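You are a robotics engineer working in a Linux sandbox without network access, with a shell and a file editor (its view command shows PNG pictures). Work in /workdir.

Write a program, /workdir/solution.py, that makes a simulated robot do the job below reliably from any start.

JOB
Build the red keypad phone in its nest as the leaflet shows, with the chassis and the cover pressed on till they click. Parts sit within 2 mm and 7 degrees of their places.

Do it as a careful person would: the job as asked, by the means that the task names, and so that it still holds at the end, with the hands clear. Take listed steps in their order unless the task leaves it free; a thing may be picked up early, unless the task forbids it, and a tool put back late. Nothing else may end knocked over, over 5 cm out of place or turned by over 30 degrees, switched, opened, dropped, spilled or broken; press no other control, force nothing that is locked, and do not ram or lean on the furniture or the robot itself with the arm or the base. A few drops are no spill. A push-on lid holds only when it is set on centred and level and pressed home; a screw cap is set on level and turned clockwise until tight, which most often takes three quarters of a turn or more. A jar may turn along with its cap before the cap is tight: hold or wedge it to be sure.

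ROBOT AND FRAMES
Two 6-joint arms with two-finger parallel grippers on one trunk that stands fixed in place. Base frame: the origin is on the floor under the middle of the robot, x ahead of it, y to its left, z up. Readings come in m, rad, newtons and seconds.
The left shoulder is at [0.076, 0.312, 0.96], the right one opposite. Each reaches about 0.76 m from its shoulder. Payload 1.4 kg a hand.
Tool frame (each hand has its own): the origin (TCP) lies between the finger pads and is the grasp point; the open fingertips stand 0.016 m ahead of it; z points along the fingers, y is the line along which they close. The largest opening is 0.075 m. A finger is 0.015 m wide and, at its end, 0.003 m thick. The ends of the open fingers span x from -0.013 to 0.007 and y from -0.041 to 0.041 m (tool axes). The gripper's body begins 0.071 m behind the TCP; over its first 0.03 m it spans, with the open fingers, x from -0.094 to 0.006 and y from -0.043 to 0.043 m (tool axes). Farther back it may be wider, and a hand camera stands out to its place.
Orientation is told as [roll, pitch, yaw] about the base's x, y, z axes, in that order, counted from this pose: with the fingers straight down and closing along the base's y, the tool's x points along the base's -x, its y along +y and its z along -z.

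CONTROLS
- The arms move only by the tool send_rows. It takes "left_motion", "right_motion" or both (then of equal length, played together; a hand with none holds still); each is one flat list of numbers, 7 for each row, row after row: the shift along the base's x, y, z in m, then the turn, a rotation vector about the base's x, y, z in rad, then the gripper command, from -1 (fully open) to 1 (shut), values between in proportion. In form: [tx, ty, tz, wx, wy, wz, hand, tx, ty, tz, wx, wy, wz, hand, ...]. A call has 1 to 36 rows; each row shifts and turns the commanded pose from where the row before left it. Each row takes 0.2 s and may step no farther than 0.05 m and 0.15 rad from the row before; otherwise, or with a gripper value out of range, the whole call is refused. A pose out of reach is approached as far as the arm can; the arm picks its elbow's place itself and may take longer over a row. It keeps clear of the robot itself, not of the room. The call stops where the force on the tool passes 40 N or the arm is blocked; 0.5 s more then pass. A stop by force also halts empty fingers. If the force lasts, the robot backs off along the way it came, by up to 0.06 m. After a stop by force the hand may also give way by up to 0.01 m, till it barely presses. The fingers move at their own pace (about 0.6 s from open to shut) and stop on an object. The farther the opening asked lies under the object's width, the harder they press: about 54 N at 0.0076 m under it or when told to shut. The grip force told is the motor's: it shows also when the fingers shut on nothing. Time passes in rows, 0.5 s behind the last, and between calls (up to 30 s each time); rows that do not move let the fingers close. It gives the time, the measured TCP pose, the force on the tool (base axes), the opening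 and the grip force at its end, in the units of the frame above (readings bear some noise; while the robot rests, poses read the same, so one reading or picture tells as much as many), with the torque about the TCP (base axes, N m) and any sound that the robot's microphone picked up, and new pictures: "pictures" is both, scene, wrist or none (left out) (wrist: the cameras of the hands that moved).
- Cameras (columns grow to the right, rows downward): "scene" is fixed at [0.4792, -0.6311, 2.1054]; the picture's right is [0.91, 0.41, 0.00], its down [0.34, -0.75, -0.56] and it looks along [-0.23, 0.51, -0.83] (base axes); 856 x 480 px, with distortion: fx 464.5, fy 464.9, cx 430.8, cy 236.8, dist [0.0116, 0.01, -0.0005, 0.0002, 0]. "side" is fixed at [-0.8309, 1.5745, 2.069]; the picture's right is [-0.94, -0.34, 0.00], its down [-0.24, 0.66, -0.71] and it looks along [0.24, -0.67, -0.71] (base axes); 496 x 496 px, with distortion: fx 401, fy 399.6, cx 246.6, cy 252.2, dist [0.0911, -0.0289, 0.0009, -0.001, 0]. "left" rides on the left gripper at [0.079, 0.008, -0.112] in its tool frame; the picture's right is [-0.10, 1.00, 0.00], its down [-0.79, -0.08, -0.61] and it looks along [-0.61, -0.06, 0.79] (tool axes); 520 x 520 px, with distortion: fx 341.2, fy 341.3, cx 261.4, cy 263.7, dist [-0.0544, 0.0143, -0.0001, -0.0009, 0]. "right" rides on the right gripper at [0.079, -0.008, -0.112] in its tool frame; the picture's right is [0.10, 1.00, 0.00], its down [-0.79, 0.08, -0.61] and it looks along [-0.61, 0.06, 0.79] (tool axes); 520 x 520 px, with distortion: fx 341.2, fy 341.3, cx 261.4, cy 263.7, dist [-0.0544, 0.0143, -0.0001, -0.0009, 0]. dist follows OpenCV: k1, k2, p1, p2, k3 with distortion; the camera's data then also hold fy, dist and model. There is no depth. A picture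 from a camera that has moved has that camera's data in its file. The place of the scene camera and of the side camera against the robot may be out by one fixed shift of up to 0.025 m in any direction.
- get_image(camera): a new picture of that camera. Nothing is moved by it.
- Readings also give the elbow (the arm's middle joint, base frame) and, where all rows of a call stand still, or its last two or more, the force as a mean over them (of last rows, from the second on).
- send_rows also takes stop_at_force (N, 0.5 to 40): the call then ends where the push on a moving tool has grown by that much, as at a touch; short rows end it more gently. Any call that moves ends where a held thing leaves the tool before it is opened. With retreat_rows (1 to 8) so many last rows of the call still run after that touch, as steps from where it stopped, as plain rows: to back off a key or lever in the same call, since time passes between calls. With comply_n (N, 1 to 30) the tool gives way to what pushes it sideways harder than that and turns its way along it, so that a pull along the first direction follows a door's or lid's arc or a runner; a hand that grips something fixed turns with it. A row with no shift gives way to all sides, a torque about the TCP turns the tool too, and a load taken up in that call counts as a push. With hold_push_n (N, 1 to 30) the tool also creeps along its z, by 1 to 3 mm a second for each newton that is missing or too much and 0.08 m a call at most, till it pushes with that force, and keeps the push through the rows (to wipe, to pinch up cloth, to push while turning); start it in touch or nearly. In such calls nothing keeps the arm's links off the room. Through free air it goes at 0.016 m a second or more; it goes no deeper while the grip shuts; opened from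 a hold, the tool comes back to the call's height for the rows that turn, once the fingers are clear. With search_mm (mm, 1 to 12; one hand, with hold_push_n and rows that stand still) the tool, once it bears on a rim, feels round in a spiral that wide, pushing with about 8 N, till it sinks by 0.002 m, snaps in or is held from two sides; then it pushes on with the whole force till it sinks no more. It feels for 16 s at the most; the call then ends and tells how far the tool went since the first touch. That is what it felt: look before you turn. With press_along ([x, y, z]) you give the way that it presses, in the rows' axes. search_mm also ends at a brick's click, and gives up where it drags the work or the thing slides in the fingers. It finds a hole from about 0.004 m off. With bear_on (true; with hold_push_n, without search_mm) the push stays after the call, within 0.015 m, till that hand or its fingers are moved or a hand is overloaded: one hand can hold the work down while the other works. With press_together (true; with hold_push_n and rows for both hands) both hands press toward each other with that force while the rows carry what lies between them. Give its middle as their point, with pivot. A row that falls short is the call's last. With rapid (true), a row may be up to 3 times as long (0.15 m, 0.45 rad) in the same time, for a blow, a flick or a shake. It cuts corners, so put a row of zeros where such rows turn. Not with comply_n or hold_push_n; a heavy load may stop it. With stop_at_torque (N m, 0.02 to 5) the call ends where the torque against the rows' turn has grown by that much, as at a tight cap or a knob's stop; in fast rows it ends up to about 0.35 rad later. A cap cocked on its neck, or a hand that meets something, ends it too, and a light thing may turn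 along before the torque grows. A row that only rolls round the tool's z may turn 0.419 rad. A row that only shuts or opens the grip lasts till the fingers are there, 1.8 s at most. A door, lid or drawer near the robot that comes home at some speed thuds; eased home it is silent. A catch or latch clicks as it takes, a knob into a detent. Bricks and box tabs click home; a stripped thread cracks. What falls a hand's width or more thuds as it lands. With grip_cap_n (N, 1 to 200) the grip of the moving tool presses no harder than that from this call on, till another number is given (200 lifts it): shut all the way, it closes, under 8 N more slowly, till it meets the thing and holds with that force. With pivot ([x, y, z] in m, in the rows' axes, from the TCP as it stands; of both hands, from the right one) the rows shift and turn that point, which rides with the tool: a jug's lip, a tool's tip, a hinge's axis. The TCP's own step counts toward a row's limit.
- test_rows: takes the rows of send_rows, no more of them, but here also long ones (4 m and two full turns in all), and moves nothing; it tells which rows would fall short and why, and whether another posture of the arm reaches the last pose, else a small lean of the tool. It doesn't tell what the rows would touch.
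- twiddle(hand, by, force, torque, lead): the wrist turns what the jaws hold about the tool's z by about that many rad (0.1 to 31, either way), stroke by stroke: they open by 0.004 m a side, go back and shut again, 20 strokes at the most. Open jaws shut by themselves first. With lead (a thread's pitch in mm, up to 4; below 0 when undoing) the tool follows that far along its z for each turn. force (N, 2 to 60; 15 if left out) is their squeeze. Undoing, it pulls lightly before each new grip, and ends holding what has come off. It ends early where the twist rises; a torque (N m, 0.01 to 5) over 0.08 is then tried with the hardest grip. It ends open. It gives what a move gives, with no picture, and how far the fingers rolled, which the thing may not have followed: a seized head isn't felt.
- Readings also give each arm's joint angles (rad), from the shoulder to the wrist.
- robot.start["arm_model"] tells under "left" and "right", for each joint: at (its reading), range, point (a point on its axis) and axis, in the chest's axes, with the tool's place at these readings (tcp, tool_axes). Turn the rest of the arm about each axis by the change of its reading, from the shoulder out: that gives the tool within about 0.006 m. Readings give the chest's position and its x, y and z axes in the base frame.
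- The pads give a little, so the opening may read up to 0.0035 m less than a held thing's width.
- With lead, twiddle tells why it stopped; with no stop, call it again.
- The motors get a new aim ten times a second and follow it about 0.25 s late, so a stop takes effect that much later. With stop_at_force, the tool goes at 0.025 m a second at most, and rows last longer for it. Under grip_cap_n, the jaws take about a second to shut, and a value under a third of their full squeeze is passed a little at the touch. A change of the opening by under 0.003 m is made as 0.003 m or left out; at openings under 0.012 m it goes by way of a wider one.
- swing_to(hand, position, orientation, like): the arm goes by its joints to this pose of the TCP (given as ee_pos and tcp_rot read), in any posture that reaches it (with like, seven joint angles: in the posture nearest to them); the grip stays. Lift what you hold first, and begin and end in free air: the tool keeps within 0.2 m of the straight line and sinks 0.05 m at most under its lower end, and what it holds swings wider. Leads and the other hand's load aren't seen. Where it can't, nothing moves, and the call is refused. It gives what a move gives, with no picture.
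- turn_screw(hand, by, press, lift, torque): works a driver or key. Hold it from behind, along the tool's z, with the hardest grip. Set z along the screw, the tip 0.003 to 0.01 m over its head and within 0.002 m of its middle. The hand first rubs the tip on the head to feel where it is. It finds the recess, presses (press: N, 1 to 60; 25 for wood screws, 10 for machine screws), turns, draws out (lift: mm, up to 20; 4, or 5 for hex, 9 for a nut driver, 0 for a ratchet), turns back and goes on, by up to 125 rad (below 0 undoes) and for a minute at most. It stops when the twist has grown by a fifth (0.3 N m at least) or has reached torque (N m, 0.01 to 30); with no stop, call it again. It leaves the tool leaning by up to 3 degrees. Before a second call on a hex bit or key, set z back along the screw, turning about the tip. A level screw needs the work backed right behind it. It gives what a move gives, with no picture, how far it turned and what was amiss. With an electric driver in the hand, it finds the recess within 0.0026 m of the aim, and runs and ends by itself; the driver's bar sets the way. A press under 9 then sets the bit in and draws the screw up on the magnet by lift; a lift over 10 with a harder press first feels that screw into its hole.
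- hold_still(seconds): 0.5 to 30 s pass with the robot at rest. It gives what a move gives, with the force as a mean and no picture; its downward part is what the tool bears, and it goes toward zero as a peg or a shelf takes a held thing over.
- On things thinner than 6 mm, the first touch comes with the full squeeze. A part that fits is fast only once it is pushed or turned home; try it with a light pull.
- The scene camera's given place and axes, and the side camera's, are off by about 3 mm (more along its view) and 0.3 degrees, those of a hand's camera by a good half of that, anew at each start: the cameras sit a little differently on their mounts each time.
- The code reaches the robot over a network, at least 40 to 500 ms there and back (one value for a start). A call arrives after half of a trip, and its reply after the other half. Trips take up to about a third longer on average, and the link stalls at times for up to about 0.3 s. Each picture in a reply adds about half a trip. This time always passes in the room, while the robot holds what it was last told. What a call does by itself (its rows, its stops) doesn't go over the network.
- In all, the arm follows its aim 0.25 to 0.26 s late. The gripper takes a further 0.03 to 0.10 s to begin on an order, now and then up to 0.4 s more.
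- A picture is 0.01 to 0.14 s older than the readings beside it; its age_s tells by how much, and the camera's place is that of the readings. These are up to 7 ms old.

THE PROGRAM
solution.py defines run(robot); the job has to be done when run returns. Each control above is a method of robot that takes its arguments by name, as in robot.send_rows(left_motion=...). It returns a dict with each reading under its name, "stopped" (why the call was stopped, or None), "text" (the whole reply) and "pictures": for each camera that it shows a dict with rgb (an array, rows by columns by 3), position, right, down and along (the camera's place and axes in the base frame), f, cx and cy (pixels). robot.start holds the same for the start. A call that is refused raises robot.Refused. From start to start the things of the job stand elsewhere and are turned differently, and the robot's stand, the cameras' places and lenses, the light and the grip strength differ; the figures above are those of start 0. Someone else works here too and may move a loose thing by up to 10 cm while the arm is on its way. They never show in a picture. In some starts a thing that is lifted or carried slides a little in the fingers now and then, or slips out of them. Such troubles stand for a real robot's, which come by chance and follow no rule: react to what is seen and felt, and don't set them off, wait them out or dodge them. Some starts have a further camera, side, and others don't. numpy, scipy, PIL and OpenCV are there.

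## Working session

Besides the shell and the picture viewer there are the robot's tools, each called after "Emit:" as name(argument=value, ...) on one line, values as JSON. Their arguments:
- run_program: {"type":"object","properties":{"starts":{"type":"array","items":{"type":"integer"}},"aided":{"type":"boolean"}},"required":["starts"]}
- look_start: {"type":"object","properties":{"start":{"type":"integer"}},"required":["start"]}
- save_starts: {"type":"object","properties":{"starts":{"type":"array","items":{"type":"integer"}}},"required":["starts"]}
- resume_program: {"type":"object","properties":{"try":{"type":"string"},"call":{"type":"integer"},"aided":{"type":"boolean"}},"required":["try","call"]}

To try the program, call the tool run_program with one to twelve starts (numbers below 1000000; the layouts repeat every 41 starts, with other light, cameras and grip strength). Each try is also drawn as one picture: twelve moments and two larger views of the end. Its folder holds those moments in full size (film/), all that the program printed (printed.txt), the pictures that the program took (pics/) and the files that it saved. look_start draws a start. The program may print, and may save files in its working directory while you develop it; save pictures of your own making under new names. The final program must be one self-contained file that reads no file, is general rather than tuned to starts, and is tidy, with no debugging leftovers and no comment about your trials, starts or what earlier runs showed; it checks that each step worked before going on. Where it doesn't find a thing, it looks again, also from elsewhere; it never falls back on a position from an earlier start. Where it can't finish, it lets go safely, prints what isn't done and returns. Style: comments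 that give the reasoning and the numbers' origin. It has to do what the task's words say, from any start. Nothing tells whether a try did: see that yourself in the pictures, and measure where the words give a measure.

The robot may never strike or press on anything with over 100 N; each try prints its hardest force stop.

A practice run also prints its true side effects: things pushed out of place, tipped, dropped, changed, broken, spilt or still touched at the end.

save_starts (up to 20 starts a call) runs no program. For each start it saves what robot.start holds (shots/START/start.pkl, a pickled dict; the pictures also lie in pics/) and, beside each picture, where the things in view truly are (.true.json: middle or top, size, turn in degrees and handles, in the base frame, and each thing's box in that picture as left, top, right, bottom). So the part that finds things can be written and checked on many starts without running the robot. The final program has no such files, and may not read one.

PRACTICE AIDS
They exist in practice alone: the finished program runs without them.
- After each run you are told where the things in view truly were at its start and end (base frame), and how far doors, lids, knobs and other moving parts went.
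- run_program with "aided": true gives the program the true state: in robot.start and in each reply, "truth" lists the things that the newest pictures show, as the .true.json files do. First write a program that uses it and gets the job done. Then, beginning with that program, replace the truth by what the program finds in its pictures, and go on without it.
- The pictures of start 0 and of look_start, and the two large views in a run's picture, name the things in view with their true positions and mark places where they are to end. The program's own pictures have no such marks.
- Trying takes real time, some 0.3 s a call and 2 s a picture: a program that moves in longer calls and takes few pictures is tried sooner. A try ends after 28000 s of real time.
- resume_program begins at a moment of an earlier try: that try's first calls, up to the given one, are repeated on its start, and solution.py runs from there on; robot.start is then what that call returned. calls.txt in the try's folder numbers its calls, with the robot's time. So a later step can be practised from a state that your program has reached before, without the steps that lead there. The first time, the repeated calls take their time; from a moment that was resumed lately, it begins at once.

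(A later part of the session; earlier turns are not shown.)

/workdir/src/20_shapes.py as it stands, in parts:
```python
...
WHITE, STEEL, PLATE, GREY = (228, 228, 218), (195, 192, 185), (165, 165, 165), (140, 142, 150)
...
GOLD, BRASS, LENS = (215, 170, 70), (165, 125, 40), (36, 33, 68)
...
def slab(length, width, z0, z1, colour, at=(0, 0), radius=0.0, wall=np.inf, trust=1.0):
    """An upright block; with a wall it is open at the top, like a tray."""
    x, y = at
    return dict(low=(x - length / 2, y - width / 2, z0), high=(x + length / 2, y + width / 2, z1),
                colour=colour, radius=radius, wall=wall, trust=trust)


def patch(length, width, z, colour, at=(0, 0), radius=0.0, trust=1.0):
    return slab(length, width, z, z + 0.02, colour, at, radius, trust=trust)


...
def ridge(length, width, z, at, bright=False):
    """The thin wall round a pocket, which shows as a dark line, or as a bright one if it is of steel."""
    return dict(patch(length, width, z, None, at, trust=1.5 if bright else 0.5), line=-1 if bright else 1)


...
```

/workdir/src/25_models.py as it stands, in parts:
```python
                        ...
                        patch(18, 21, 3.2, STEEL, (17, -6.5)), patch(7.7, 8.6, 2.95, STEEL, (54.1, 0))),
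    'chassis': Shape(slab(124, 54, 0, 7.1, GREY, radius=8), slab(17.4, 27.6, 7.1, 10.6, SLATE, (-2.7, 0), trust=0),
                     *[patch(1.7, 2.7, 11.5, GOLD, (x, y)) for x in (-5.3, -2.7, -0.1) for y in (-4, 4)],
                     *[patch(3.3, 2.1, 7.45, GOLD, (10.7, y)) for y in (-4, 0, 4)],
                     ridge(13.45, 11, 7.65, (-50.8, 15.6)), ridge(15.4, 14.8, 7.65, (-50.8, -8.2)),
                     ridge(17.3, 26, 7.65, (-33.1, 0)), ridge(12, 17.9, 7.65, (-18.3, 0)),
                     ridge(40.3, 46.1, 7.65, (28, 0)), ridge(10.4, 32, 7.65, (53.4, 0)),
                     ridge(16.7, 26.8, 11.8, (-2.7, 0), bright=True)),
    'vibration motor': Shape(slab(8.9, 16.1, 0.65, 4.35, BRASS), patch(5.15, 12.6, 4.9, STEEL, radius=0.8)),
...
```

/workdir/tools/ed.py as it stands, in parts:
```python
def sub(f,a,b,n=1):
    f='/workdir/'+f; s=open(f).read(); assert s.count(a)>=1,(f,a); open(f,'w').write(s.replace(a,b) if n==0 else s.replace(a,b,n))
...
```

```bash
cd /workdir; cat src/30_vision.py src/35_find.py
```

```text
# ------------------------------------------------------------------ seeing

SURE = (0, 0, 0, 0, 0, 0)


def tints(rgb):
    """Colours as log ratios of red and blue to green, which shade leaves alone, and log brightness."""
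    logs = np.log(np.asarray(rgb, np.float32) + 12)
    return np.stack([logs[..., 0] - logs[..., 1], logs[..., 2] - logs[..., 1], logs.mean(-1)], -1)


def hues(rgb):
    """Tints with the brightness played down: a shadow can reverse its step at an edge, but not the hue's."""
    return tints(rgb) * np.float32([1, 1, 0.4])


class Thing:
    """A rigid thing: its shape, and its place in the frame of its host.

    The host is what carries it (a mat, the nest, the chassis, a hand), or None for what lies
    on the bench. Pictures may move the place away from the expected one as far as the doubt
    allows: the standard deviations of three shifts (mm) and three turns (degrees), in its own axes.
    """

    def __init__(self, name, shape, place, doubt=SURE, host=None):
        self.name, self.shape = name, shape
        self.put(place, doubt, host)

    def put(self, place, doubt, host=None):
        self.place, self.expected, self.host = place, place, host
        self.doubt = np.array(doubt, float) * [MM, MM, MM, DEG, DEG, DEG]

    def lay(self, frame, doubt, host=None):
        """The same for a place in the base frame."""
        self.put(inverse(host.frame) @ frame if host else frame, doubt, host)

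    def chain(self):
        return [self] + (self.host.chain() if self.host else [])

    @property
    def frame(self):
        return self.host.frame @ self.place if self.host else self.place


class View:
    """One picture of a hand's camera; the camera is a Thing riding on the hand."""

    def __init__(self, picture, camera, opening):
        self.camera, self.opening, self.cast = camera, opening, np.zeros(3)
        self.rgb = picture['rgb']
        self.size = np.array(self.rgb.shape[1::-1])
        self.focal = np.array([picture['f'], picture.get('fy', picture['f'])])
        self.centre = np.array([picture['cx'], picture['cy']])
        self.dist = np.array(picture.get('dist', np.zeros(5)), float)
        self.smooth = cv2.GaussianBlur(self.rgb.astype(np.float32), (0, 0), 0.6)
        self.free = self.free_of_hand()
        # How much darker a pixel is than its surroundings, scaled to compare with the step at an edge.
        light = np.log(self.smooth.mean(2) + 12)
        self.darkness = 250 * (cv2.GaussianBlur(light, (0, 0), 2.5) - cv2.GaussianBlur(light, (0, 0), 0.9))

    def pin(self, thing):
        """Keep this view where it is against a thing, whatever the hand does next."""
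        self.camera = Thing('eye', None, inverse(thing.frame) @ self.camera.frame, SURE, thing)
        return self

    def pixels(self, points):
        """Where points, given in the camera's axes, show in the picture."""
        depth = np.maximum(points[..., 2], 1e-3)
        x, y = np.clip(points[..., 0] / depth, -2, 2), np.clip(points[..., 1] / depth, -2, 2)
        k1, k2, p1, p2, k3 = self.dist
        r2 = x * x + y * y
        gain = 1 + r2 * (k1 + r2 * (k2 + r2 * k3))
        bent = np.stack([x * gain + 2 * p1 * x * y + p2 * (r2 + 2 * x * x),
                         y * gain + p1 * (r2 + 2 * y * y) + 2 * p2 * x * y], -1)
        return bent * self.focal + self.centre

    def project(self, points):
        return self.pixels(apply(inverse(self.camera.frame), points))

    def free_of_hand(self, margin=3):
        """Mask of the pixels that neither fingers nor gripper body hide."""
        hidden = np.zeros(self.rgb.shape[:2], np.uint8)
        for side in (-1, 1):
            for piece in FINGER_PIECES:
                corners = finger_points(piece, side, self.opening)
                outline = self.pixels(apply(inverse(self.camera.place), corners))
                cv2.fillConvexPoly(hidden, cv2.convexHull(np.round(outline).astype(np.int32)), 1)
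        hidden[int(self.centre[1] + BODY_BELOW * self.focal[1]):] = 1
        hidden[[0, -1]] = hidden[:, [0, -1]] = 1
        return cv2.dilate(hidden, np.ones((2 * margin + 1,) * 2, np.uint8)) == 0

    def shows(self, pixels):
        index = np.clip(np.round(pixels), 0, self.size - 1).astype(int)
        return self.free[index[..., 1], index[..., 0]]

    def colours(self, pixels):
        grid = pixels.astype(np.float32)
        return cv2.remap(self.smooth, grid[..., 0], grid[..., 1], cv2.INTER_CUBIC,
                         borderMode=cv2.BORDER_REPLICATE)


def cast(things, origin, rays):
    """Trace rays through the things' blocks: (length, colour, thing index) of the first hits."""
    length = np.where(rays[:, 2] < 0, (BENCH_Z - origin[2]) / np.minimum(rays[:, 2], -1e-6), 1e3)
    colour = np.tile(np.array(BENCH, float), (len(rays), 1))
    owner = np.full(len(rays), -1)
    for number, thing in enumerate(things):
        shape, back = thing.shape, inverse(thing.frame)
        start = apply(back, origin)
        local = rays @ back[:3, :3].T
        rate = 1 / np.where(np.abs(local) < 1e-9, 1e-9, local)
        a, b = (shape.low.min(0) - start) * rate, (shape.high.max(0) - start) * rate
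        near = np.nonzero(np.minimum(a, b).max(1) <= np.maximum(a, b).min(1))[0]
        if not len(near):
            continue
        low, high, middle, straight, radius, wall = (values[:len(shape.colour)] for values in (
            shape.low, shape.high, shape.middle, shape.straight, shape.radius, shape.wall))
        a, b = (low - start) * rate[near, None], (high - start) * rate[near, None]
        entries = np.minimum(a, b)
        entry, leave = entries.max(2), np.maximum(a, b).min(2)
        on_top = entries[..., 2] == entry
        # How far inside the rounded outline the ray is, on entering and on leaving a block.
        inside = []
        for way in (entry, leave):
            beyond = np.abs(start[:2] + way[..., None] * local[near, None, :2] - middle) - straight
            outside = np.maximum(beyond, 0)
            inside.append(radius - np.hypot(outside[..., 0], outside[..., 1]) - np.minimum(beyond.max(2), 0))
        hits = (entry <= leave) & (entry > 0) & (np.maximum(*inside) > -1e-7)
        hollow = inside[0] > wall
        on_top = np.where(hollow, inside[1] > 1e-6, on_top)
        entry = np.where(hits, np.where(hollow, leave, entry), np.inf)
        block, rows = entry.argmin(1), np.arange(len(near))
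        first = entry[rows, block] < length[near]
        rows, block, near = rows[first], block[first], near[first]
        length[near], owner[near] = entry[rows, block], number
        colour[near] = shape.colour[block] * np.where(on_top[rows, block], 1, SIDE_SHADE)[:, None]
    return length, colour, owner


class Edges:
    """The points of the things' edges that a view should show, with the colour step at each."""

    def __init__(self, view, things, tracked=None):
        self.view, self.things = view, things
        camera = view.camera.frame
        found = []
        for number, thing in enumerate(things):
            if tracked is not None and thing not in tracked:
                continue
            shape, to_camera = thing.shape, inverse(camera) @ thing.frame
            points = apply(to_camera, shape.points)
            pixels = view.pixels(points)
            along = view.pixels(apply(to_camera, shape.points + shape.along * shape.spacing[:, None])) - pixels
            spacing = np.linalg.norm(along, axis=1) + 1e-9
            # About one point in 3.5 px: closer ones would only repeat each other.
            keep = (points[:, 2] > 0.03) & view.shows(pixels) & (shape.lot < spacing / (3.5 if shape.size[0] > 0.03 else 1.5))
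            normal = along[keep, ::-1] / spacing[keep, None] * [-1, 1]
            found.append((np.full(keep.sum(), number), np.nonzero(keep)[0], points[keep], normal, shape.lines[keep]))
        owner, index, points, normal, lines = (np.concatenate(column) for column in zip(*found))
        across = np.array([-2.2, -0.7, 0.7, 2.2])
        rays = np.repeat((points / points[:, 2:])[:, None], 4, 1)
        rays[..., :2] += normal[:, None] * across[:, None] / view.focal
        depth, colour, hit = cast(things, camera[:3, 3], rays.reshape(-1, 3) @ camera[:3, :3].T)
        depth, colour, hit = depth.reshape(-1, 4), colour.reshape(-1, 4, 3), hit.reshape(-1, 4)
        steps = np.diff(hues(colour), axis=1)
        # The three steps' strengths, in brightness or in hue, on the scale of the colour values.
        sizes = np.maximum(np.linalg.norm(np.diff(colour, axis=1), axis=2), 300 * np.linalg.norm(steps[..., :2], axis=2))
        strength, beside = sizes[:, 1], sizes[:, [0, 2]].max(1)
        seen = (hit[:, 1:3] == owner[:, None]).any(1) & (depth[:, 1:3].min(1) > points[:, 2] - 1.5 * MM)
        # A second edge right beside this one would pull it off its place.
        keep = seen & np.choose(lines + 1, [colour.max((1, 2)) < 180, (strength > 45) & (beside < 0.6 * strength),
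                                            sizes.max(1) < 45])
        strength[lines != 0], beside[lines != 0] = 120, 0
        self.owner, self.index, self.normal = owner[keep], index[keep], normal[keep]
        self.lines = lines[keep]
        self.step = steps[keep, 1] / (np.linalg.norm(steps[keep, 1], axis=1, keepdims=True) + 1e-9)
        self.trust = np.minimum(strength[keep] / 120, 1) / (1 + 3 * beside[keep] / strength[keep])
        self.local = np.zeros((len(self.owner), 3))
        for number in np.unique(self.owner):
            mine = self.owner == number
            self.local[mine] = things[number].shape.points[self.index[mine]]
            self.trust[mine] *= things[number].shape.trust[self.index[mine]]

    def in_camera(self):
        points, back = np.zeros_like(self.local), inverse(self.view.camera.frame)
        for number in np.unique(self.owner):
            mine = self.owner == number
            points[mine] = apply(back @ self.things[number].frame, self.local[mine])
        return points

    def search(self, reach):
        """Find each edge in the picture, up to reach pixels to either side."""
        pixels = self.view.pixels(self.in_camera())
        across = np.arange(-reach - 1, reach + 1.01, 0.5)
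        line = pixels[:, None] + self.normal[:, None] * across[:, None]
        sideways = (self.normal[:, ::-1] * [1, -1])[:, None]
        profile = sum(self.view.colours(line + sideways * shift) for shift in (-1, 0, 1)) / 3
        size = np.linalg.norm(profile[:, 2:] - profile[:, :-2], axis=2)
        hue = hues(np.maximum(profile, 0))
        slope = cv2.blur(hue[:, 2:] - hue[:, :-2], (3, 1))
        match = (slope * self.step[:, None]).sum(2) / (np.linalg.norm(slope, axis=2) + 1e-6)
        score = size * np.clip(0.3 + match, 0, 1)
        grid = line[:, 1:-1].astype(np.float32)
        shade = cv2.remap(self.view.darkness, grid[..., 0], grid[..., 1], cv2.INTER_CUBIC) * self.lines[:, None]
        score = np.where(self.lines[:, None], shade.clip(0), score)
        middle = score[:, 1:-1]
        peaks = (middle >= score[:, :-2]) & (middle > score[:, 2:]) & self.view.shows(line[:, 2:-2])
        ranked = np.sqrt(middle) * peaks * np.exp(-0.5 * (across[2:-2] / reach) ** 2)
        best, rows = ranked.argmax(1) + 1, np.arange(len(pixels))
        before, peak, after = score[rows, best - 1], score[rows, best], score[rows, best + 1]
        fine = np.clip(0.25 * (before - after) / np.minimum(before - 2 * peak + after, -1e-6), -0.5, 0.5)
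        self.found = pixels + self.normal * (across[best + 1] + fine)[:, None]
        self.weight = self.trust * (ranked.max(1) > 0) * np.clip((peak - 4) / 16, 0, 1)

    def misses(self):
        return ((self.view.pixels(self.in_camera()) - self.found) * self.normal).sum(1)

    def slopes(self, free):
        """How each miss changes with a step of each of the free things."""
        camera, points = self.view.camera, self.in_camera()
        push = np.c_[self.normal * self.view.focal, np.zeros(len(points))] / points[:, 2:]
        push[:, 2] = -(push[:, :2] * points[:, :2]).sum(1) / points[:, 2]
        columns = []
        for thing in free:
            moved = np.array([thing in other.chain() for other in self.things], float)[self.owner]
            moved -= thing in camera.chain()
            to_thing = inverse(thing.frame) @ camera.frame
            local_push = push @ to_thing[:3, :3].T * moved[:, None]
            columns += [local_push, np.cross(apply(to_thing, points), local_push)]
        return np.hstack(columns)

    def agreement(self, thing=None, within=1.0):
        """(share, number) of the expected edge points that the picture has where they should be."""
        mine = np.ones(len(self.owner), bool) if thing is None else self.owner == self.things.index(thing)
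        good = (np.abs(self.misses()) < within) & (self.weight > 0.25 * self.trust) & mine
        return self.trust[good].sum() / max(self.trust[mine].sum(), 1e-6), int(good.sum())


def fit_views(views, things, free, reaches, tracked=None, blur=1.0):
    """Move the free things, within their doubt, till the edges lie on those of the pictures.

    Neighbouring points err together, so each counts as if it were good to blur pixels only.
    """
    firmness = np.concatenate([1 / np.maximum(thing.doubt, 1e-7) ** 2 for thing in free])
    for number, reach in enumerate(reaches):
        if number == 0 or reaches[number - 1] > 3:
            found = [edges for edges in (Edges(view, things, tracked) for view in views) if len(edges.owner) >= 8]
        if not found:
            break
        for edges in found:
            edges.search(reach)
        for scale in (reach / 2, reach / 3, reach / 4):
            misses, slopes, weight = (np.concatenate(column) for column in zip(
                *[(edges.misses(), edges.slopes(free), edges.weight) for edges in found]))
            weight = weight / (1 + (misses / scale) ** 2) ** 2 / (blur * max(1, reach / 3)) ** 2
            off = np.concatenate([step_between(thing.expected, thing.place) for thing in free])
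            normal = slopes.T @ (slopes * weight[:, None]) + np.diag(firmness)
            steps = -np.linalg.solve(normal, slopes.T @ (weight * misses) + firmness * off)
            for thing, step in zip(free, steps.reshape(-1, 6)):
                thing.place = nudged(thing.place, step)
    return found


def fit(view, things, free, reaches, tracked=None):
    """The same for one picture: its edges, or None if it should show too few."""
    found = fit_views([view], things, free, reaches, tracked)
    return found[0] if found else None


def likeness(edges, points, pick, blur):
    """How well the picture bears out the picked edge points, for each set of places in the camera's axes."""
    view = edges.view
    blurred = cv2.GaussianBlur(hues(view.smooth), (0, 0), blur)
    slope = np.dstack([cv2.Sobel(blurred, -1, 1, 0), cv2.Sobel(blurred, -1, 0, 1)]) / 8
    slope *= view.free[..., None] / (np.linalg.norm(slope, axis=2, keepdims=True) + 0.035 / blur)
    shades = [cv2.GaussianBlur((sign * view.darkness).clip(0), (0, 0), 0.7 * blur) for sign in (1, -1)]
    slope = np.dstack([slope, *(view.free * shade / (shade + 10) for shade in shades)])
    lines = edges.lines[pick, None]
    wanted = np.c_[(edges.normal[pick, :, None] * edges.step[pick, None]).reshape(-1, 6) * (lines == 0), lines == [1, -1]]
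    wanted = wanted.astype(np.float32)
    scores = []
    for batch in np.array_split(points, 1 + len(points) // 500):
        index = np.clip(np.round(view.pixels(batch)), 0, view.size - 1).astype(int)
        scores.append(np.maximum(np.einsum('tpc,pc->tp', slope[index[..., 1], index[..., 0]], wanted), 0).mean(1))
    return np.concatenate(scores)


def strongest(edges, count):
    """A spread of the most trusted edge points."""
    return np.argsort(-edges.trust * (1 + np.cos(np.arange(len(edges.trust)) * 2.4)))[:count]


def camera_turns(view, things, span, tracked=None, count=3):
    """The turns of the camera, up to span about each axis, that best lay the edges on the picture."""
    edges = Edges(view, things, tracked)
    if len(edges.owner) < 8:
        return []
    pick = strongest(edges, 220)
    # 0.8 degrees are 5 px, the width of the blurred edges; a roll moves them half as far.
    tilts, rolls = (np.arange(-round(span / step), round(span / step) + 1) * step
                    for step in (0.8 * DEG, 1.6 * DEG))
    turns = np.stack(np.meshgrid(tilts, tilts, rolls), -1).reshape(-1, 3)
    scores = likeness(edges, edges.in_camera()[pick].astype(np.float32) @ turn(turns).astype(np.float32), pick, 2.5)
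    best = []
    while len(best) < count and scores.max() > 0:
        best.append(turns[scores.argmax()])
        scores[np.linalg.norm((turns - best[-1]) * [1, 1, 0.5], axis=1) < 1.7 * DEG] = 0
    return best


def slide_to_fit(views, things, part):
    """Try the part at all shifts and turns in its own plane, up to three times its doubt, and keep the best."""
    # Steps of about a pixel at the part's rim.
    pace = np.array([0.4 * MM, 0.4 * MM, 0.8 * MM / np.hypot(*part.shape.size[:2])])
    doubt = np.maximum(part.doubt[[0, 1, 5]], pace / 3)
    counts = np.minimum(np.round(3 * doubt / pace), [12, 12, 6])
    steps = np.stack(np.meshgrid(*[np.arange(-count, count + 1) for count in counts]), -1).reshape(-1, 3) * pace
    scores = np.full(len(steps), 1e-9)
    for view in views:
        edges = Edges(view, things, [part])
        if len(edges.owner) >= 4:
            pick = strongest(edges, 120)
            moved = edges.local[pick] @ turn(steps[:, 2:] * [0, 0, -1]) + (steps * [1, 1, 0])[:, None]
            scores += likeness(edges, apply(inverse(view.camera.frame) @ part.frame, moved).astype(np.float32), pick, 0.7)
    x, y, yaw = steps[(scores * (1 - 0.01 * ((steps / doubt) ** 2).sum(1))).argmax()]
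    part.place = part.place @ flat_pose(x, y, 0, yaw)


# ----------------------------------------------------------------- finding

def colour_cast(views):
    """What a camera adds to the tints, judged by the bench, which fills most of a view from above."""
    seen = np.concatenate([tints(view.smooth[view.free][::7]) for view in views]) - tints(BENCH)
    cast_now = np.zeros(3)
    for width in (0.25, 0.15, 0.08):
        cast_now = np.median(seen[np.abs(seen - cast_now)[:, :2].max(1) < width], 0)
    return cast_now


def unlikeness(seen, colour):
    """0 for the same colour, 1 for another one. Glare pales strong colours, shadows darken all."""
    wanted = tints(colour)
    off = seen - wanted
    spread = 0.09 + 0.3 * np.hypot(wanted[..., 0], wanted[..., 1])
    return 1 - np.exp(-0.5 * ((off[..., :2] ** 2).sum(-1) / spread ** 2 + (off[..., 2] / 0.55) ** 2))


def top_grid(part, count, share=1.0):
    """A grid of points over this share of a part's top, in its own frame."""
    steps = np.linspace(-share / 2, share / 2, count)
    x, y = np.meshgrid(steps * part.shape.size[0], steps * part.shape.size[1])
    return np.c_[x.ravel(), y.ravel(), np.full(count * count, part.shape.high[0, 2])]


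def resemblance(view, things, part):
    """How far (0 to 1) the picture has the part's colours rather than those of what is behind it."""
    spots, eye = apply(part.frame, top_grid(part, 15, 0.85)), view.camera.frame[:3, 3]
    _, colours, owner = cast(things, eye, spots - eye)
    behind = hues(cast([thing for thing in things if thing is not part], eye, spots - eye)[1])
    pixels = view.project(spots)
    seen = hues(view.colours(pixels[None]).clip(0))[0] - view.cast * [1, 1, 0.4]
    # 0 at the colour behind, 1 at the part's; a spot counts by how much these two differ.
    step = hues(colours) - behind
    weight = (step ** 2).sum(1) + 1e-9
    share = np.clip(((seen - behind) * step).sum(1) / weight, 0, 1)
    weight = np.minimum(weight, 0.1) * (owner == things.index(part)) * view.shows(pixels)
    return (share * weight).sum() / (weight.sum() + 0.05)


def heights(things, points):
    """The height of the topmost surface over each point of the bench."""
    above = np.r_[points[:, :2].mean(0), 50]
    rays = np.c_[points[:, :2], np.full(len(points), BENCH_Z)] - above
    return above[2] + rays[:, 2] * cast(things, above, rays)[0]


def rested(things, part, frame):
    """How the part lies when it is let down on the things at this frame's x, y and turn."""
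    level = flat_pose(*frame[:2, 3], 0, yaw_of(frame))
    grid = top_grid(part, 15, 0.95) * [1, 1, 0]
    # Its underside is the plane that is lowest at its middle of all those that clear the things.
    z, *slope = linprog([1, 0, 0], -np.c_[np.ones(len(grid)), grid[:, :2]], -heights(things, apply(level, grid)),
                        bounds=[(None, None), (-1, 1), (-1, 1)]).x
    return level @ pose(turn(np.arctan([slope[1], -slope[0], 0])), [0, 0, z])


def sightings(view, group, others, area, cell, count=3):
    """Likely places (score, frame) of group[0], with what it carries, in the area (x0, x1, y0, y1).

    The picture is laid flat on the level of the thing's top, and the thing's colours as seen
    from above are slid over it at every turn. A cell counts as far as it looks more like the
    thing than like the grounds; a band round the thing counts against it if it looks alike too.
    """
    thing = group[0]
    frame, size = thing.frame, thing.shape.size
    radius = np.hypot(*size[:2]) / 2 + 3 * cell
    half = int(radius / cell)
    xs, ys = (np.arange(low - half * cell, high + half * cell, cell) for low, high in (area[:2], area[2:]))
    level = frame[2, 3] + thing.shape.high[0, 2]
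    grid = np.stack(np.broadcast_arrays(xs[:, None], ys, level), -1)
    pixels, eye = view.project(grid), view.camera.frame[:3, 3]
    seen, shown = tints(view.colours(pixels)) - view.cast, view.shows(pixels)
    behind = cast(others, eye, (grid - eye).reshape(-1, 3))[1].reshape(grid.shape)
    grounds = [behind, BENCH] + [BLUE] * bool(others and thing.name not in KITS)
    ground = np.min([unlikeness(seen, colour) for colour in grounds], 0)

    steps = np.arange(-2 * half, 2 * half + 1) * cell / 2
    spots = apply(frame, np.stack(np.broadcast_arrays(steps[:, None], steps, size[2]), -1).reshape(-1, 3))
    above = frame[:3, 3] + [0, 0, 50]
    _, colours, owner = cast(group, above, spots - above)
    covered = (owner >= 0).reshape(len(steps), -1).astype(np.float32)
    palette, which, amount = np.unique(colours[owner >= 0], axis=0, return_inverse=True, return_counts=True)
    layers = []
    for number, colour in enumerate(palette):
        gain = (ground - unlikeness(seen, colour)) * shown
        if amount[number] >= 8:
            stencil = np.zeros(len(owner), np.float32)
            stencil[np.nonzero(owner >= 0)[0][which.ravel() == number]] = 1
            # The small marks tell which way round the thing lies, so they count the more.
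            layers.append((gain, stencil.reshape(covered.shape) * min(3, float(amount.max() / amount[number]) ** 0.5)))
        if number == amount.argmax():
            layers.append((-np.maximum(gain, 0), cv2.dilate(covered, np.ones((9, 9))) - covered))

    turn_step = min(15 * DEG, 1.5 * cell / radius)
    yaws = np.linspace(-np.pi, np.pi, 2 * int(np.pi / turn_step), endpoint=False)
    best, best_yaw = -np.inf, 0
    for yaw in yaws:
        warp = cv2.getRotationMatrix2D((2 * half, 2 * half), yaw / DEG, 1)
        score = sum(cv2.matchTemplate(gain.astype(np.float32), cv2.blur(cv2.warpAffine(stencil, warp, covered.shape),
                                                                        (3, 3))[::2, ::2], cv2.TM_CCORR)
                    for gain, stencil in layers) / covered.sum() * 4
        best, best_yaw = np.maximum(best, score), np.where(score > best, yaw, best_yaw)
    found = []
    rows, columns = np.indices(best.shape)
    while len(found) < count and best.max() > 0.1:
        row, column = np.unravel_index(best.argmax(), best.shape)
        found.append((best.max(), flat_pose(xs[row + half], ys[column + half], frame[2, 3], best_yaw[row, column])))
        best[np.hypot(rows - row, columns - column) * cell < size[:2].min() / 2 + cell] = 0
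    return found


def settle_camera(views):
    """Correct the camera's place on the hand by the outline of the open fingers in these views."""
    view, camera = views[0], views[0].camera
    # The dark fingers stay put while the ground changes, so the brightest picture shows them clean.
    bright = np.max([other.smooth.max(2) for other in views], 0)
    corners = np.array([finger_points(FINGER_OUTLINE, side, view.opening) for side in (-1, 1)])
    spots = [(a, b, share) for a, b, count in ((0, 1, 5), (1, 2, 25), (3, 4, 20), (4, 5, 15), (0, 3, 2))
             for share in np.linspace(0.15, 0.8, count)]
    points = np.concatenate([[side[a] + (side[b] - side[a]) * share for a, b, share in spots] for side in corners])
    ahead = points + 1e-3 * np.concatenate([[side[b] - side[a] for a, b, _ in spots] for side in corners])
    inner = np.repeat([finger_points([(0, 2, -10)], side, view.opening)[0] for side in (-1, 1)], len(spots), 0)
    given, step = camera.place, np.zeros(6)
    firmness = np.repeat([1 / (1.5 * MM) ** 2, 1 / (0.17 * DEG) ** 2], 3)

    def shown(where, step):
        return view.pixels(apply(inverse(nudged(given, step)), where))

    for reach in (14, 10, 8, 6, 4, 3, 2, 2):
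        pixels = shown(points, step)
        normal = (shown(ahead, step) - pixels)[:, ::-1] * [-1, 1]
        normal *= np.sign(((pixels - shown(inner, step)) * normal).sum(1, keepdims=True))
        normal /= np.linalg.norm(normal, axis=1, keepdims=True)
        across = np.arange(-reach, reach + 0.01, 0.25)
        grid = (pixels[:, None] + normal[:, None] * across[:, None]).astype(np.float32)
        profile = cv2.remap(bright, grid[..., 0], grid[..., 1], cv2.INTER_CUBIC)
        rise = np.gradient(profile, axis=1) * (profile < 170)
        peak = np.maximum(rise - 0.7 * rise.max(1, keepdims=True), 0) + 1e-9
        peak *= np.abs(across - across[rise.argmax(1), None]) < 1.5
        misses = -(peak * across).sum(1) / peak.sum(1)
        weight = 4 * (rise.max(1) > 4) / (1 + (misses / (reach / 8 + 0.1)) ** 2)
        slopes = np.stack([((shown(points, step + 1e-5 * unit) - pixels) * normal).sum(1) / 1e-5 for unit in np.eye(6)], 1)
        step -= np.linalg.solve(slopes.T @ (slopes * weight[:, None]) + np.diag(firmness),
                                slopes.T @ (weight * misses) + firmness * step)
    camera.put(nudged(given, step), SURE, camera.host)
    for other in views:
        other.free = other.free_of_hand()
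```

```bash
cd /workdir; cat src/60_plan.py src/90_run.py dev/hooks.py dev/run1.py tools/lg.sh tools/ed.py; ls tools runs
```

```text
# ---------------------------------------------------------------- planning

Step = namedtuple('Step', 'part host seat wall tip across squeeze')
# The leaflet's steps in order. seat: the part's place in its host (mm). wall: how high the walls
# or pins that guide it stand over the seat. tip: the fingertips' height over its underside, chosen
# to clear these walls. across: the axes along which the fingers have room beside it. squeeze: in N.
STEPS = [
    Step('face shell', 'nest', (0, 0, 7.6), 3.8, 1.0, 'y', 20),
    Step('microphone', 'face shell', (53.7, 0, 1.7), 2.3, 2.3, 'xy', 15),
    Step('earpiece', 'face shell', (-53.1, 0, 1.7), 2.3, 2.3, 'xy', 15),
    Step('keypad', 'face shell', (23.8, 0, 1.7), 2.3, 2.3, 'y', 15),
    Step('display', 'face shell', (-23.5, 0, 1.7), 2.3, 2.3, 'y', 15),
    Step('main board', 'face shell', (0, 0, 6.3), 3, -1.6, 'y', 15),
    Step('chassis', 'face shell', (0, 0, 4.5), 4, 2.0, 'y', 25),
    Step('vibration motor', 'chassis', (-17.8, 0, 7.05), 3, 2.6, 'y', 15),
    Step('torch lamp', 'chassis', (-50.8, 15.6, 7.05), 3, 2.8, 'xy', 15),
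    Step('camera', 'chassis', (-50.8, -8, 7.05), 3, 2.8, 'x', 15),
    Step('aerial', 'chassis', (53.4, 0, 7.05), 3, 2.8, 'xy', 15),
    Step('loudspeaker', 'chassis', (-33, 0, 7.05), 3, 2.8, 'y', 15),
    Step('test card', 'chassis', (-2.7, 0, 10.55), 1.5, -2.5, 'xy', 14),
    Step('small battery', 'chassis', (28, 0, 7.05), 3, 2.8, 'y', 20),
    Step('battery cover', 'chassis', (0, 0, 9.2), 3, 2.0, 'y', 25),
]
CLICKING = ('chassis', 'battery cover')
LEANS = (0, 5, -5, 10, -10, 15, 20, -20, 25, 30, 35, 40)
FETCH_TIP = 1.8                         # mm, as tip above, for a grip that only brings a part to the bench
DETOUR_COST = 1.5                       # as much as a lean of 18 degrees
Grip = namedtuple('Grip', 'arm hold width yaw lean')


def hold_on(shape, yaw, lean, tip):
    """The hand's frame in a part's frame, with the fingers' patch of contact at the part's middle."""
    x, z = (values.ravel() for values in np.meshgrid(np.arange(-20, 6.1, 0.2), np.arange(FINGER_END, 0, -0.2)))
    # The inner face of a finger: a straight front edge, a flat end and a slanting back edge.
    face = np.c_[x, 0 * x, z][x > -6.3 - 0.73 * (FINGER_END - z)] * MM
    axes = tool_axes(yaw, lean)
    face = face @ axes.T
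    lift = tip - face[:, 2].min()
    touching = (face[:, 2] + lift >= 0) & (face[:, 2] + lift <= shape.high[0, 2])
    return pose(axes, [*-face[touching, :2].mean(0), lift])


def grips_on(shape, arms, across, tip):
    """All the ways to hold a part; at yaw 0 the fingers close along its y."""
    return [Grip(arm, hold_on(shape, yaw * DEG, lean * DEG, tip * MM), shape.size[int(yaw % 180 == 0)], yaw, lean)
            for lean in LEANS for yaw in (0, 90, 180, 270) for arm in arms
            if 'xy'[yaw % 180 == 0] in across and shape.size[int(yaw % 180 == 0)] < FULL_OPENING - 0.01]


def awkwardness(grip, *places):
    """How poor a grip is for a part at these places: a lean narrows both the hold and the view."""
    room = 1
    for place in places:
        end = place @ grip.hold
        room = min(room, grip.arm.room(end))
        if room < 0.07 or grip.arm.room(raised(end, TRAVEL_Z + 0.005 - end[2, 3]), 0.4) < 0.07:
            return np.inf
    return (grip.lean / 15) ** 2 + 0.1 / room


def ranked(grips, *places):
    """The grips that reach all the places, as (cost, grip), best first."""
    costs = [(awkwardness(grip, *places), grip) for grip in grips]
    return sorted((entry for entry in costs if entry[0] < np.inf), key=lambda entry: entry[0])


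def allowed(world, grip, *places):
    world.make_way(grip.arm)
    return grip.arm.clears_body(*[place @ grip.hold for place in places])


def crowding(world, part, grip):
    """How high (mm) over the part's underside the ground is where the open fingers must go."""
    along, across = np.meshgrid(np.linspace(-7, 7, 6) * MM, grip.width / 2 + np.linspace(1, 8, 5) * MM)
    spots = np.c_[np.tile(along.ravel(), 2), np.r_[across.ravel(), -across.ravel()], np.zeros(2 * along.size)]
    spots = apply(part.frame @ flat_pose(0, 0, 0, grip.yaw * DEG), spots)
    others = [thing for thing in world.known if thing is not part]
    return (heights(others, spots) - spots[:, 2]).max() / MM


def stages(world, part):
    """For twelve turns of the part, the place nearest to the nest's front with room for it and the fingers."""
    length, width = sorted(part.shape.size[:2])[::-1]
    spine = np.linspace(-0.5, 0.5, 5)[:, None] * (length - width) * np.eye(3)[part.shape.size[:2].argmax()]
    spots = np.stack(np.meshgrid(np.arange(0.25, 0.55, 0.01), np.arange(-0.4, 0.4, 0.01), BENCH_Z), -1).reshape(-1, 3)
    spots = spots[np.linalg.norm(spots - world['nest'].frame[:3, 3] + [0.07, 0, 0], axis=1).argsort()]
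    for yaw in np.arange(12) * 30 * DEG:
        points = spots[:, None] + apply(flat_pose(0, 0, 0, yaw), spine)
        clear = np.ones(len(spots), bool)
        for thing in world.known:
            if thing is not part:
                beyond = np.abs(apply(inverse(thing.frame), points)[..., :2]) - thing.shape.size[:2] / 2
                clear &= np.linalg.norm(np.maximum(beyond, 0), axis=2).min(1) > width / 2 + 0.02
        if clear.any():
            yield flat_pose(*spots[clear.argmax()], yaw)


def detours(world, part, fitting, seat):
    """The ways (cost, grip, stage, later grip) of bringing a part to its seat by way of the bench."""
    fetching = sorted(((0.15 * cost + max(0, crowding(world, part, grip)), grip) for cost, grip
                       in ranked(grips_on(part.shape, world.arms.values(), 'xy', FETCH_TIP), part.frame)), key=lambda entry: entry[0])[:8]
    for stage in stages(world, part):
        way = np.linalg.norm((stage - seat)[:2, 3])
        for later_cost, later in ranked(fitting[:4], stage, seat)[:2]:
            for cost, grip in fetching:
                yield DETOUR_COST + cost + 0.15 * awkwardness(grip, stage) + later_cost + 2 * way, grip, stage, later


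def plan(world, step, seat, failed):
    """The grip for the part where it lies, and where to put it down for a better one (None: straight to its seat).

    failed lists the grips (side, yaw, lean) that have been tried in vain at this place.
    """
    def price(option):
        return option[0] + 2 * failed.count(name_of(option[1]))

    def options():
        part = world[step.part]
        fitting = [grip for _, grip in ranked(grips_on(part.shape, world.arms.values(), step.across, step.tip), seat)]
        direct = [(cost, grip, None, None) for cost, grip in ranked(fitting, part.frame, seat)]
        # What is thin can't be taken up from the bench again, and it tips less when held by its ends.
        if step.tip < 0:
            yield from sorted(direct, key=lambda option: price(option) + 3 * bool(option[1].yaw % 180))
            return
        # A small part that has fallen goes by the bench in any case: there it lies flat and at a known height.
        if not is_large(part) and part.doubt[2] > 0.5 * MM:
            direct = []
        yield from sorted((option for option in direct if price(option) < DETOUR_COST), key=price)
        yield from sorted(direct + list(detours(world, part, fitting, seat)), key=price)[:40]

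    lying = world[step.part].frame
    for cost, grip, stage, later in options():
        if cost < np.inf and (allowed(world, grip, lying, seat) if stage is None
                              else allowed(world, grip, lying, stage) and allowed(world, later, stage, seat)):
            return grip, stage
    raise Trouble(f'no hand reaches the {step.part}')


def name_of(grip):
    return grip.arm.side, grip.yaw, grip.lean


def run(robot):
    job, to_do = Job(robot), list(STEPS)
    try:
        job.world.survey()
        while to_do:
            job.assemble(to_do[0])
            del to_do[0]
        print('The phone is built; the chassis and the cover have clicked home.')
    except (Trouble, Stuck, robot.Refused) as reason:
        print(f'Not finished, as {reason}. Not fitted: {", ".join(step.part for step in to_do)}.')
    with suppress(robot.Refused):
        job.withdraw()

# ---- dev hooks
import pickle, os, time, json, traceback
np.set_printoptions(precision=1, suppress=True, linewidth=220, floatmode='fixed')
DEV = dict(calls=0, looks=0, clock=0.0)
def note(*a):
    if a[0] in ('spot',) and not CONFIG.get('spots'): return
    with open('log.txt', 'a') as fh:
        print(f"[{DEV['calls']}|{DEV['looks']}|{DEV['clock']:.0f}]", *[f'{x:.2f}' if isinstance(x, (float, np.floating)) else (f'({x[0]:.2g} {x[1]})' if isinstance(x, tuple) else x) for x in a], file=fh)
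def truth(part):
    t = DEV.get('truth', {}).get(part.name)
    return '' if not t else f"T[{t['centre'][0]*1000:.0f} {t['centre'][1]*1000:.0f} {t['foot_top_z'][0]*1000-740:.0f} y{t['yaw']:.0f} t{t.get('tilt', 0)}]"
class Spy:
    def __init__(s, robot): s.r = robot; s.start = robot.start; s.Refused = robot.Refused
    def __getattr__(s, name):
        f = getattr(s.r, name)
        def call(**kw):
            s.n = vars(s).get('n', 0) + 1
            if s.n > CONFIG.get('most', 1200): raise RuntimeError('call budget')
            o = f(**kw); DEV['calls'] += 1; DEV['clock'] = o.get('clock') or DEV['clock']
            if o.get('truth') and o.get('pictures'): DEV['truth'] = {t['name']: t for t in o['truth']}
            extra = [l for l in o['text'].split('\n') if not l.startswith(('left_', 'right_', 'clock', 'chest', 'pictures', 'truth', 'taken')) and l.strip() != 'taken' and 'joints allow' not in l and 'stops so far' not in l and 'every row is in' not in l]
            if extra: note('   reply:', ' / '.join(extra)[:300])
            with open('replies.pkl', 'ab') as fh: pickle.dump((DEV['calls'], name, kw, {k: v for k, v in o.items() if k != 'pictures'}), fh)
            return o
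        return call
def state_of(world):
    name = lambda t: t.name if t else None
    things = list(world.things.values()) + [t for a in world.arms.values() for t in (a.hand, a.camera)]
    return dict(things={t.name: {**{k: v for k, v in vars(t).items() if k not in ('shape', 'host')}, 'host': name(t.host)} for t in things},
                known=[t.name for t in world.known], world={k: v for k, v in vars(world).items() if k not in ('arms', 'things', 'known')},
                arms={s: {k: (name(v) if k == 'load' else v) for k, v in vars(a).items() if k not in ('robot', 'hand', 'camera')} for s, a in world.arms.items()})
def load_state(world, st):
    things = {t.name: t for t in list(world.things.values()) + [t for a in world.arms.values() for t in (a.hand, a.camera)]}
    for n, d in st['things'].items(): vars(things[n]).update({**d, 'host': things.get(d['host'])})
    world.known = [things[n] for n in st['known']]; vars(world).update(st['world'])
    for s, d in st['arms'].items(): vars(world.arms[s]).update({**d, 'load': things.get(d.get('load'))})
def record(world, arm, root, view, edges):
    DEV['looks'] += 1
    os.makedirs('looks', exist_ok=True)
    st = state_of(world)
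    for a in st['arms'].values(): a['reply'] = {k: v for k, v in a['reply'].items() if k != 'pictures'}
    e = None if edges is None else dict(u=view.pixels(edges.in_camera()), r=edges.misses(), w=edges.weight, t=edges.trust, owner=[edges.things[i].name for i in edges.owner])
    pic = dict(rgb=cv2.imencode('.png', view.rgb)[1], f=view.focal[0], fy=view.focal[1], cx=view.centre[0], cy=view.centre[1], dist=view.dist)
    pickle.dump(dict(state=st, side=arm.side, root=root.name, pic=pic, opening=view.opening, read=view.read, edges=e, truth=DEV.get('truth'), calls=DEV['calls']), open(f"looks/{DEV['looks']:03d}.pkl", 'wb'))
    if edges is None or edges.agreement()[0] < 0.5: note('   weak look', root.name, edges and edges.agreement())
def checkpoint(world, index):
    pickle.dump(dict(state=state_of(world), dev=DEV, index=index), open(f'check{index}.pkl', 'wb'))
    note('=== step', index, STEPS[index].part if index < len(STEPS) else 'end')
def begin(robot):
    spy = Spy(robot)
    if CONFIG.get('resume'):
        folder, index = CONFIG['resume']
        spy.start = pickle.load(open(f'/workdir/runs/{folder}/start.pkl', 'rb'))
        if CONFIG.get('look'):
            ck = pickle.load(open(f"/workdir/runs/{folder}/looks/{CONFIG['look']:03d}.pkl", 'rb')); DEV.update(calls=ck['calls'], looks=CONFIG['look'], truth=ck['truth'] or {})
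        else:
            ck = pickle.load(open(f'/workdir/runs/{folder}/check{index}.pkl', 'rb')); DEV.update(ck['dev'])
        job = Job(spy); load_state(job.world, ck['state'])
    else:
        job, index = Job(spy), None
    pickle.dump(spy.start, open('start.pkl', 'wb'))
    return job, index
def run(robot):
    job, index = begin(robot)
    try:
        if index is None:
            job.world.survey(); index = 0
        for i in range(index, CONFIG.get('until', len(STEPS))):
            checkpoint(job.world, i)
            job.assemble(STEPS[i])
        checkpoint(job.world, i + 1)
        job.withdraw()
        print('done', DEV['calls'], DEV['looks'])
    except Exception: print(''.join(traceback.format_exc().splitlines(True)[-5:]))
#!/bin/bash
# lg.sh RUN [from-step [to-step]]: compact log
f=$(ls -d /workdir/runs/$1*|head -1)/log.txt
sed -n "/=== step ${2:-0} /,/=== step ${3:-99} /p" $f | sed -E 's/ +/ /g; s/\[ /[/g; s/^\[([0-9]+)\|([0-9]+)\|[0-9]+\]/\1|\2/; s/-0\.0\b/0/g; s/([ [(])0\.0\b/\10/g; s/([ [(-])0\./\1./g' | cut -c1-${W:-170}
def sub(f,a,b,n=1):
    f='/workdir/'+f; s=open(f).read(); assert s.count(a)>=1,(f,a); open(f,'w').write(s.replace(a,b) if n==0 else s.replace(a,b,n))
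def cut(f,a,b,new):
    f='/workdir/'+f; s=open(f).read(); i=s.index(a); j=s.index(b,i) if b else len(s); open(f,'w').write(s[:i]+new+s[j:])
runs:
004_start0
005_start0
006_start4
007_start11
008_start4
009_start0
009_start1
009_start10
009_start12
009_start2
009_start3
009_start33
009_start5
009_start6
009_start7
009_start8
009_start9
010_start7
011_start4
012_start4
013_start5
014_start3
015_start4
016_start45
017_start45
017_start7
018_start4
018_start5
019_start4
020_start4
021_start45
021_start46
021_start7
022_start45
023_start45
024_start45
025_start45
026_start45
027_start45
028_start4
028_start45
028_start5
028_start7
029_start3
029_start45
029_start5
030_start45
031_start45
031_start5
032_start45
033_start45
034_start45
035_start45
036_start45
037_start45
038_start41
038_start43
038_start48
038_start49
038_start54
038_start57
039_start48
040_start102
040_start107
040_start112
040_start117
040_start121
040_start82
040_start83
040_start84
040_start89
040_start90
040_start95
040_start98

tools:
a1.py
a2.py
a3.py
a4.py
a5.py
a6.py
a7.py
agree.py
b1.py
b2.py
b3.py
ba.pkl
ba.py
boot.py
c1.pkl
c1.py
c2.py
c3.py
c4.py
c5.py
c6.py
c7.py
c8.py
crops.py
d1.py
d2.py
d3.py
d4.py
dev.py
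e1.py
e2.py
ed.py
explib.py
fing.pkl
fing.py
j1.py
j2.py
j3.py
k1.py
k2.pkl
k2.py
k3.py
k4.py
k5.py
k6.py
k7.py
kin.py
lg.sh
lib.py
looks.py
m1.py
m2.py
m3.py
nests.pkl
nests.py
plot.py
pv.py
q.py
r1.py
r2.py
r3.py
r4.py
r5.py
refine.py
s1.py
s2.py
s3.py
s4.py
t1.py
t2.py
t3.py
tc.py
th.py
u1.py
u2.py
u3.pkl
u3.py
v1.py
w1.py
w2.py
w3.py
w4.py
```

```bash
cd /workdir; PYTHONPATH=tools python - <<'E'
from ed import *
f='src/25_models.py'
sub(f,"ridge(16.7, 26.8, 11.8, (-2.7, 0), bright=True)","ridge(16.8, 27.7, 12, (-2.7, 0), bright=True)")
sub(f,"*[patch(1.7, 2.7, 11.5, GOLD, (x, y)) for x in (-5.3, -2.7, -0.1) for y in (-4, 4)]","*[patch(1.5, 2.7, 10.95, GOLD, (x, y)) for x in (-5.4, -2.8, -0.2) for y in (-4, 4)]")
sub(f,"ridge(12, 17.9, 7.65, (-18.3, 0))","ridge(12, 17.9, 7.4, (-18.3, 0))")
sub(f,"slab(124, 54, 0, 7.1, GREY, radius=8), slab(17.4, 27.6, 7.1, 10.6,","slab(124, 54, 0, 7.2, GREY, radius=8), slab(17.4, 27.6, 7.2, 10.6,")
E
W=150 tools/lg.sh 040_start83 14 | head -70; W=150 tools/lg.sh 040_start95 6 7 | head -60
```

```text
782|200 === step 14 battery cover
785|200 grip right 0 0 staged
786|201 pick [-3.8 -10.2 30.4] (.87 96) .85
787|202 pick [-.4 -.1 9.6] (.89 119) .87
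795|203 pick [-.4 -.3 -1.5] (.9 113) .87
796|204 held [-.3 0 1.4 -.2 -.3 -.2] slant 0 (.87 91) opening -.60 24.20 T[390 -81 3 y82 t0]
798|205 stage [-.8 1.1 .2 .1 .1 0] T[311 117 22 y-32 t0]
804|205 grip left 0 0 direct
805|206 pick [-1.6 -.6 31.4] (.85 100) .83
806|207 pick [0 -.3 9.7] (.86 116) .84
813|208 pick [1.2 -.5 -.7] (.83 105) .84
814|209 held [1.3 .1 .8 -.8 -.2 .6] slant 0 (.85 100) opening -.60 22.90 T[310 118 0 y-32 t0]
815|210 over [2.7 .3 23.1 1.1 -.6 0] slid [0 -.1 .1 .6 -.3 -.2] (.88 99) T[434 108 43 y-90 t2]
826|211 hover [-.7 .6 5.4 .2 -.1 .3] slid [0 -.1 .1 .4 -.3 -.2] (.79 87) T[435 112 26 y-90 t1]
827|212 down [1.9 1.1 5.2 .6 -.3 -.1] slid [0 -.1 .1 .5 -.3 -.2] (.85 93) T[435 109 26 y-90 t1]
829|213 slide [.1 -2.1 3.6 -.5 .2 -.2] slid [0 -.1 .1 .4 -.3 -.2] (.83 95) T[432 111 24 y-90 t1]
831|214 slide [.4 -.7 1.8 0 .2 .1] slid [0 -.1 .1 .4 -.3 -.2] (.83 96) T[434 111 22 y-90 t1]
833|215 hover [-.2 -.1 5.6 -.2 .3 .1] slid [0 0 .1 .5 -.3 -.2] (.81 94) T[434 111 26 y-90 t1]
834|216 down [.6 1.5 .7 .5 -.1 -.2] slid [0 -.1 .1 .4 -.3 -.2] (.88 95) T[436 110 21 y-90 t1]
839|217 slide [.4 .4 -.4 -.4 .3 0] slid [0 -.1 .1 .4 -.3 -.2] (.8 94) T[435 111 20 y-90 t1]
844|219 rest [.2 .2 -.1 .1 .2 -.1] lift -.15 [7.7 6.3 6.3 6.2 5.8] .84 T[435 111 20 y-90 t0]
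848|220 touch [.3 .8 -1.1]
849|220 push 7.70 16.00
850|220 push 13.30 32.00
851|220 push 20.00 48.00
852|220 push 26.20 64.00
853|220 reply: heard: snap
853|220 push 31.80 77.20
854|220 reply: heard: pop
855|221 pressed [.1 .4 -.7 0 0 0] T[435 111 20 y-90 t0]
855|221 === step 15 end
383|99 === step 6 chassis
385|99 grip right 180 0 direct
386|100 pick [-10.7 2.3 35.0] (.59 230) .89
387|101 pick [-.4 .9 8.8] (.59 239) .94
396|102 pick [1.0 .9 -.4] (.57 230) .94
397|103 held [-1.0 0 .5 .2 .3 .1] slant 0 (.57 224) opening -.40 22.60 T[405 -385 0 y-173 t0]
398|104 over [-.9 .2 22.5 .1 1.9 -.4] slid [1.6 0 0 .3 1.6 -.3] (.6 206) T[434 -39 34 y-90 t1]
404|105 hover [-.4 1.5 5.0 0 .3 0] slid [1.4 0 0 .2 2.0 -.3] (.64 214) T[435 -40 17 y-90 t1]
411|106 hover [-.2 .5 7.0 .1 -.3 .1] slid [1.5 0 0 .2 1.9 -.3] (.64 223) T[434 -40 18 y-90 t2]
412|107 down [.8 -1.2 2.3 .1 .2 -.2] slid [1.5 0 0 .4 2.3 -.3] (.65 219) T[433 -41 14 y-90 t1]
418|108 slide [-.5 1.2 2.0 -.1 .3 .1] slid [1.5 0 0 .2 2.3 -.3] (.66 227) T[435 -39 14 y-90 t1]
423|110 rest [-1.9 2.6 .5 1.1 .2 .2] lift .92 [5.5 4.0 4.4 4.6 4.5] .95 T[435 -39 15 y-90 t1]
432|112 ramp [-1 0] left [-.1 -.5 -.6] T[435 -39 15 y-90 t1]
433|112 at [.1 0 .1] [9.0 -1.2 -.6] [.3 .4 -.3]
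434|112 at [0 0 .1] [8.2 -.4 -.8] [-.6 1.1 0]
435|112 at [0 -.1 0] [6.9 .1 -.4] [-1.5 1.1 -.3]
436|112 at [-.1 -.2 0] [5.6 .2 .2] [-1.8 1.9 .4]
437|112 at [-.1 -.2 .1] [4.2 .6 -.2] [-.8 .4 -.1]
438|112 at [-.1 -.2 .1] [2.7 .6 -.5] [-1.3 1.1 .4]
439|112 at [0 -.1 0] [.9 .1 -.2] [.9 .1 -.5]
445|114 rest [-2.4 3.2 0 1.0 .3 .1] lift .32 [5.6 4.5 5.1 4.5 4.6] .95 T[435 -39 15 y-90 t1]
455|116 ramp [-1 0] left [-.9 -.4 -.1] T[435 -39 15 y-90 t1]
456|116 at [-.1 -.3 -.1] [9.6 -.2 .1] [-.7 .7 -.4]
457|116 at [-.2 -.5 0] [7.5 .5 1.8] [2.3 -2.5 -.8]
458|116 at [-.3 -.1 0] [6.7 2.2 2.0] [-4.1 2.6 1.6]
459|116 at [-.2 -.1 .1] [5.2 .7 1.5] [-2.1 1.3 0]
460|116 at [0 0 0] [3.2 .8 -.2] [-2.0 1.5 .4]
461|116 at [-.1 -.2 .1] [1.9 1.0 1.2] [-1.9 -.3 -.2]
462|116 at [0 -.1 .1] [.8 0 .9] [-1.5 1.1 .1]
468|118 rest [-2.3 3.0 -.2 .8 0 -.1] lift .07 [5.5 4.7 5.3 4.9 5.0] .95 T[435 -39 15 y-90 t1]
469|118 grip right 180 0 direct
470|119 pick [-3.9 -1.1 28.0] (.7 228) .95
471|120 pick [2.8 -.5 7.2] (.62 225) .92
482|121 pick [-.2 .5 -1.6] (.6 223) .92
487|122 pick [-.1 .3 .4] (.61 223) .91
488|123 held [.2 -.2 -.4 -.7 -.5 0] slant 0 (.62 231) opening -.40 22.40 T[435 -39 16 y-90 t1]
489|124 over [-.1 -1.2 12.5 -.1 -.1 .1] slid [-.1 -.1 .1 .6 .4 -.1] (.62 222) T[432 -41 26 y-90 t1]
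492|125 hover [.4 .7 7.4 .3 .1 .1] slid [-.1 -.1 .1 .6 .4 -.1] (.61 224) T[434 -42 21 y-90 t1]
493|126 down [.7 .1 2.6 .1 -.2 -.2] slid [-.1 -.1 .1 .7 .4 -.1] (.63 231) T[434 -42 16 y-90 t1]
495|127 slide [1.3 .4 2.6 0 .7 -.1] slid [.8 -.1 .1 .6 1.3 -.2] (.55 194) T[434 -42 16 y-90 t1]
501|128 slide [-.1 .4 2.6 -.6 1.0 -.2] slid [1.2 -.2 .1 -.1 2.2 -.3] (.57 207) T[434 -40 15 y-90 t1]
506|130 weak look nest (.49 228)
506|130 rest [.9 .5 3.1 -1.7 1.4 -.4] lift 5.04 [2.9 3.0 3.5 2.9 3.2] .96 T[426 -41 15 y-86 t3]
511|132 weak look nest (.49 159)
519|132 ramp [1 0] right [-.9 -.8 .6] T[426 -41 15 y-86 t3]
520|132 at [.1 -.1 -.2] [7.7 -.5 .4] [-1.9 -1.8 .6]
521|132 at [.1 -.1 -.2] [7.0 -.2 .4] [-1.4 -.3 .3]
522|132 at [-.1 -.1 .2] [5.6 -1.3 0] [4.7 1.4 .2]
523|132 at [-.2 0 .3] [5.5 -.8 -.5] [-4.5 -.8 .4]
524|132 at [-.2 -.1 .2] [3.0 -.3 -.1] [-.7 -1.1 .5]
525|132 at [.2 .1 .1] [1.0 -1.1 0] [.2 .1 .2]
529|133 weak look nest (.46 190)
530|134 weak look nest (.27 124)
530|134 rest [-.9 1.8 -.3 -.7 -.3 .1] lift -.08 [1.7 1.1 1.1 1.2 1.3] .95 T[394 -43 1 y-65 t12]
530|134 TROUBLE the chassis is not where it was T[394 -43 1 y-65 t12]
532|135 weak look nest (.41 190)
532|135 make out chassis .20 [394.2 -42.7 751.0] -65.55 .61 .82
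532|135 make out chassis .20 [394.0 -43.0 754.9] 28.80 .10 .58
532|135 make out chassis .20 [397.5 -46.1 752.2] 118.15 .19 .79
532|135 make out chassis .20 [394.7 -44.9 754.9] -147.67 .14 .60
```

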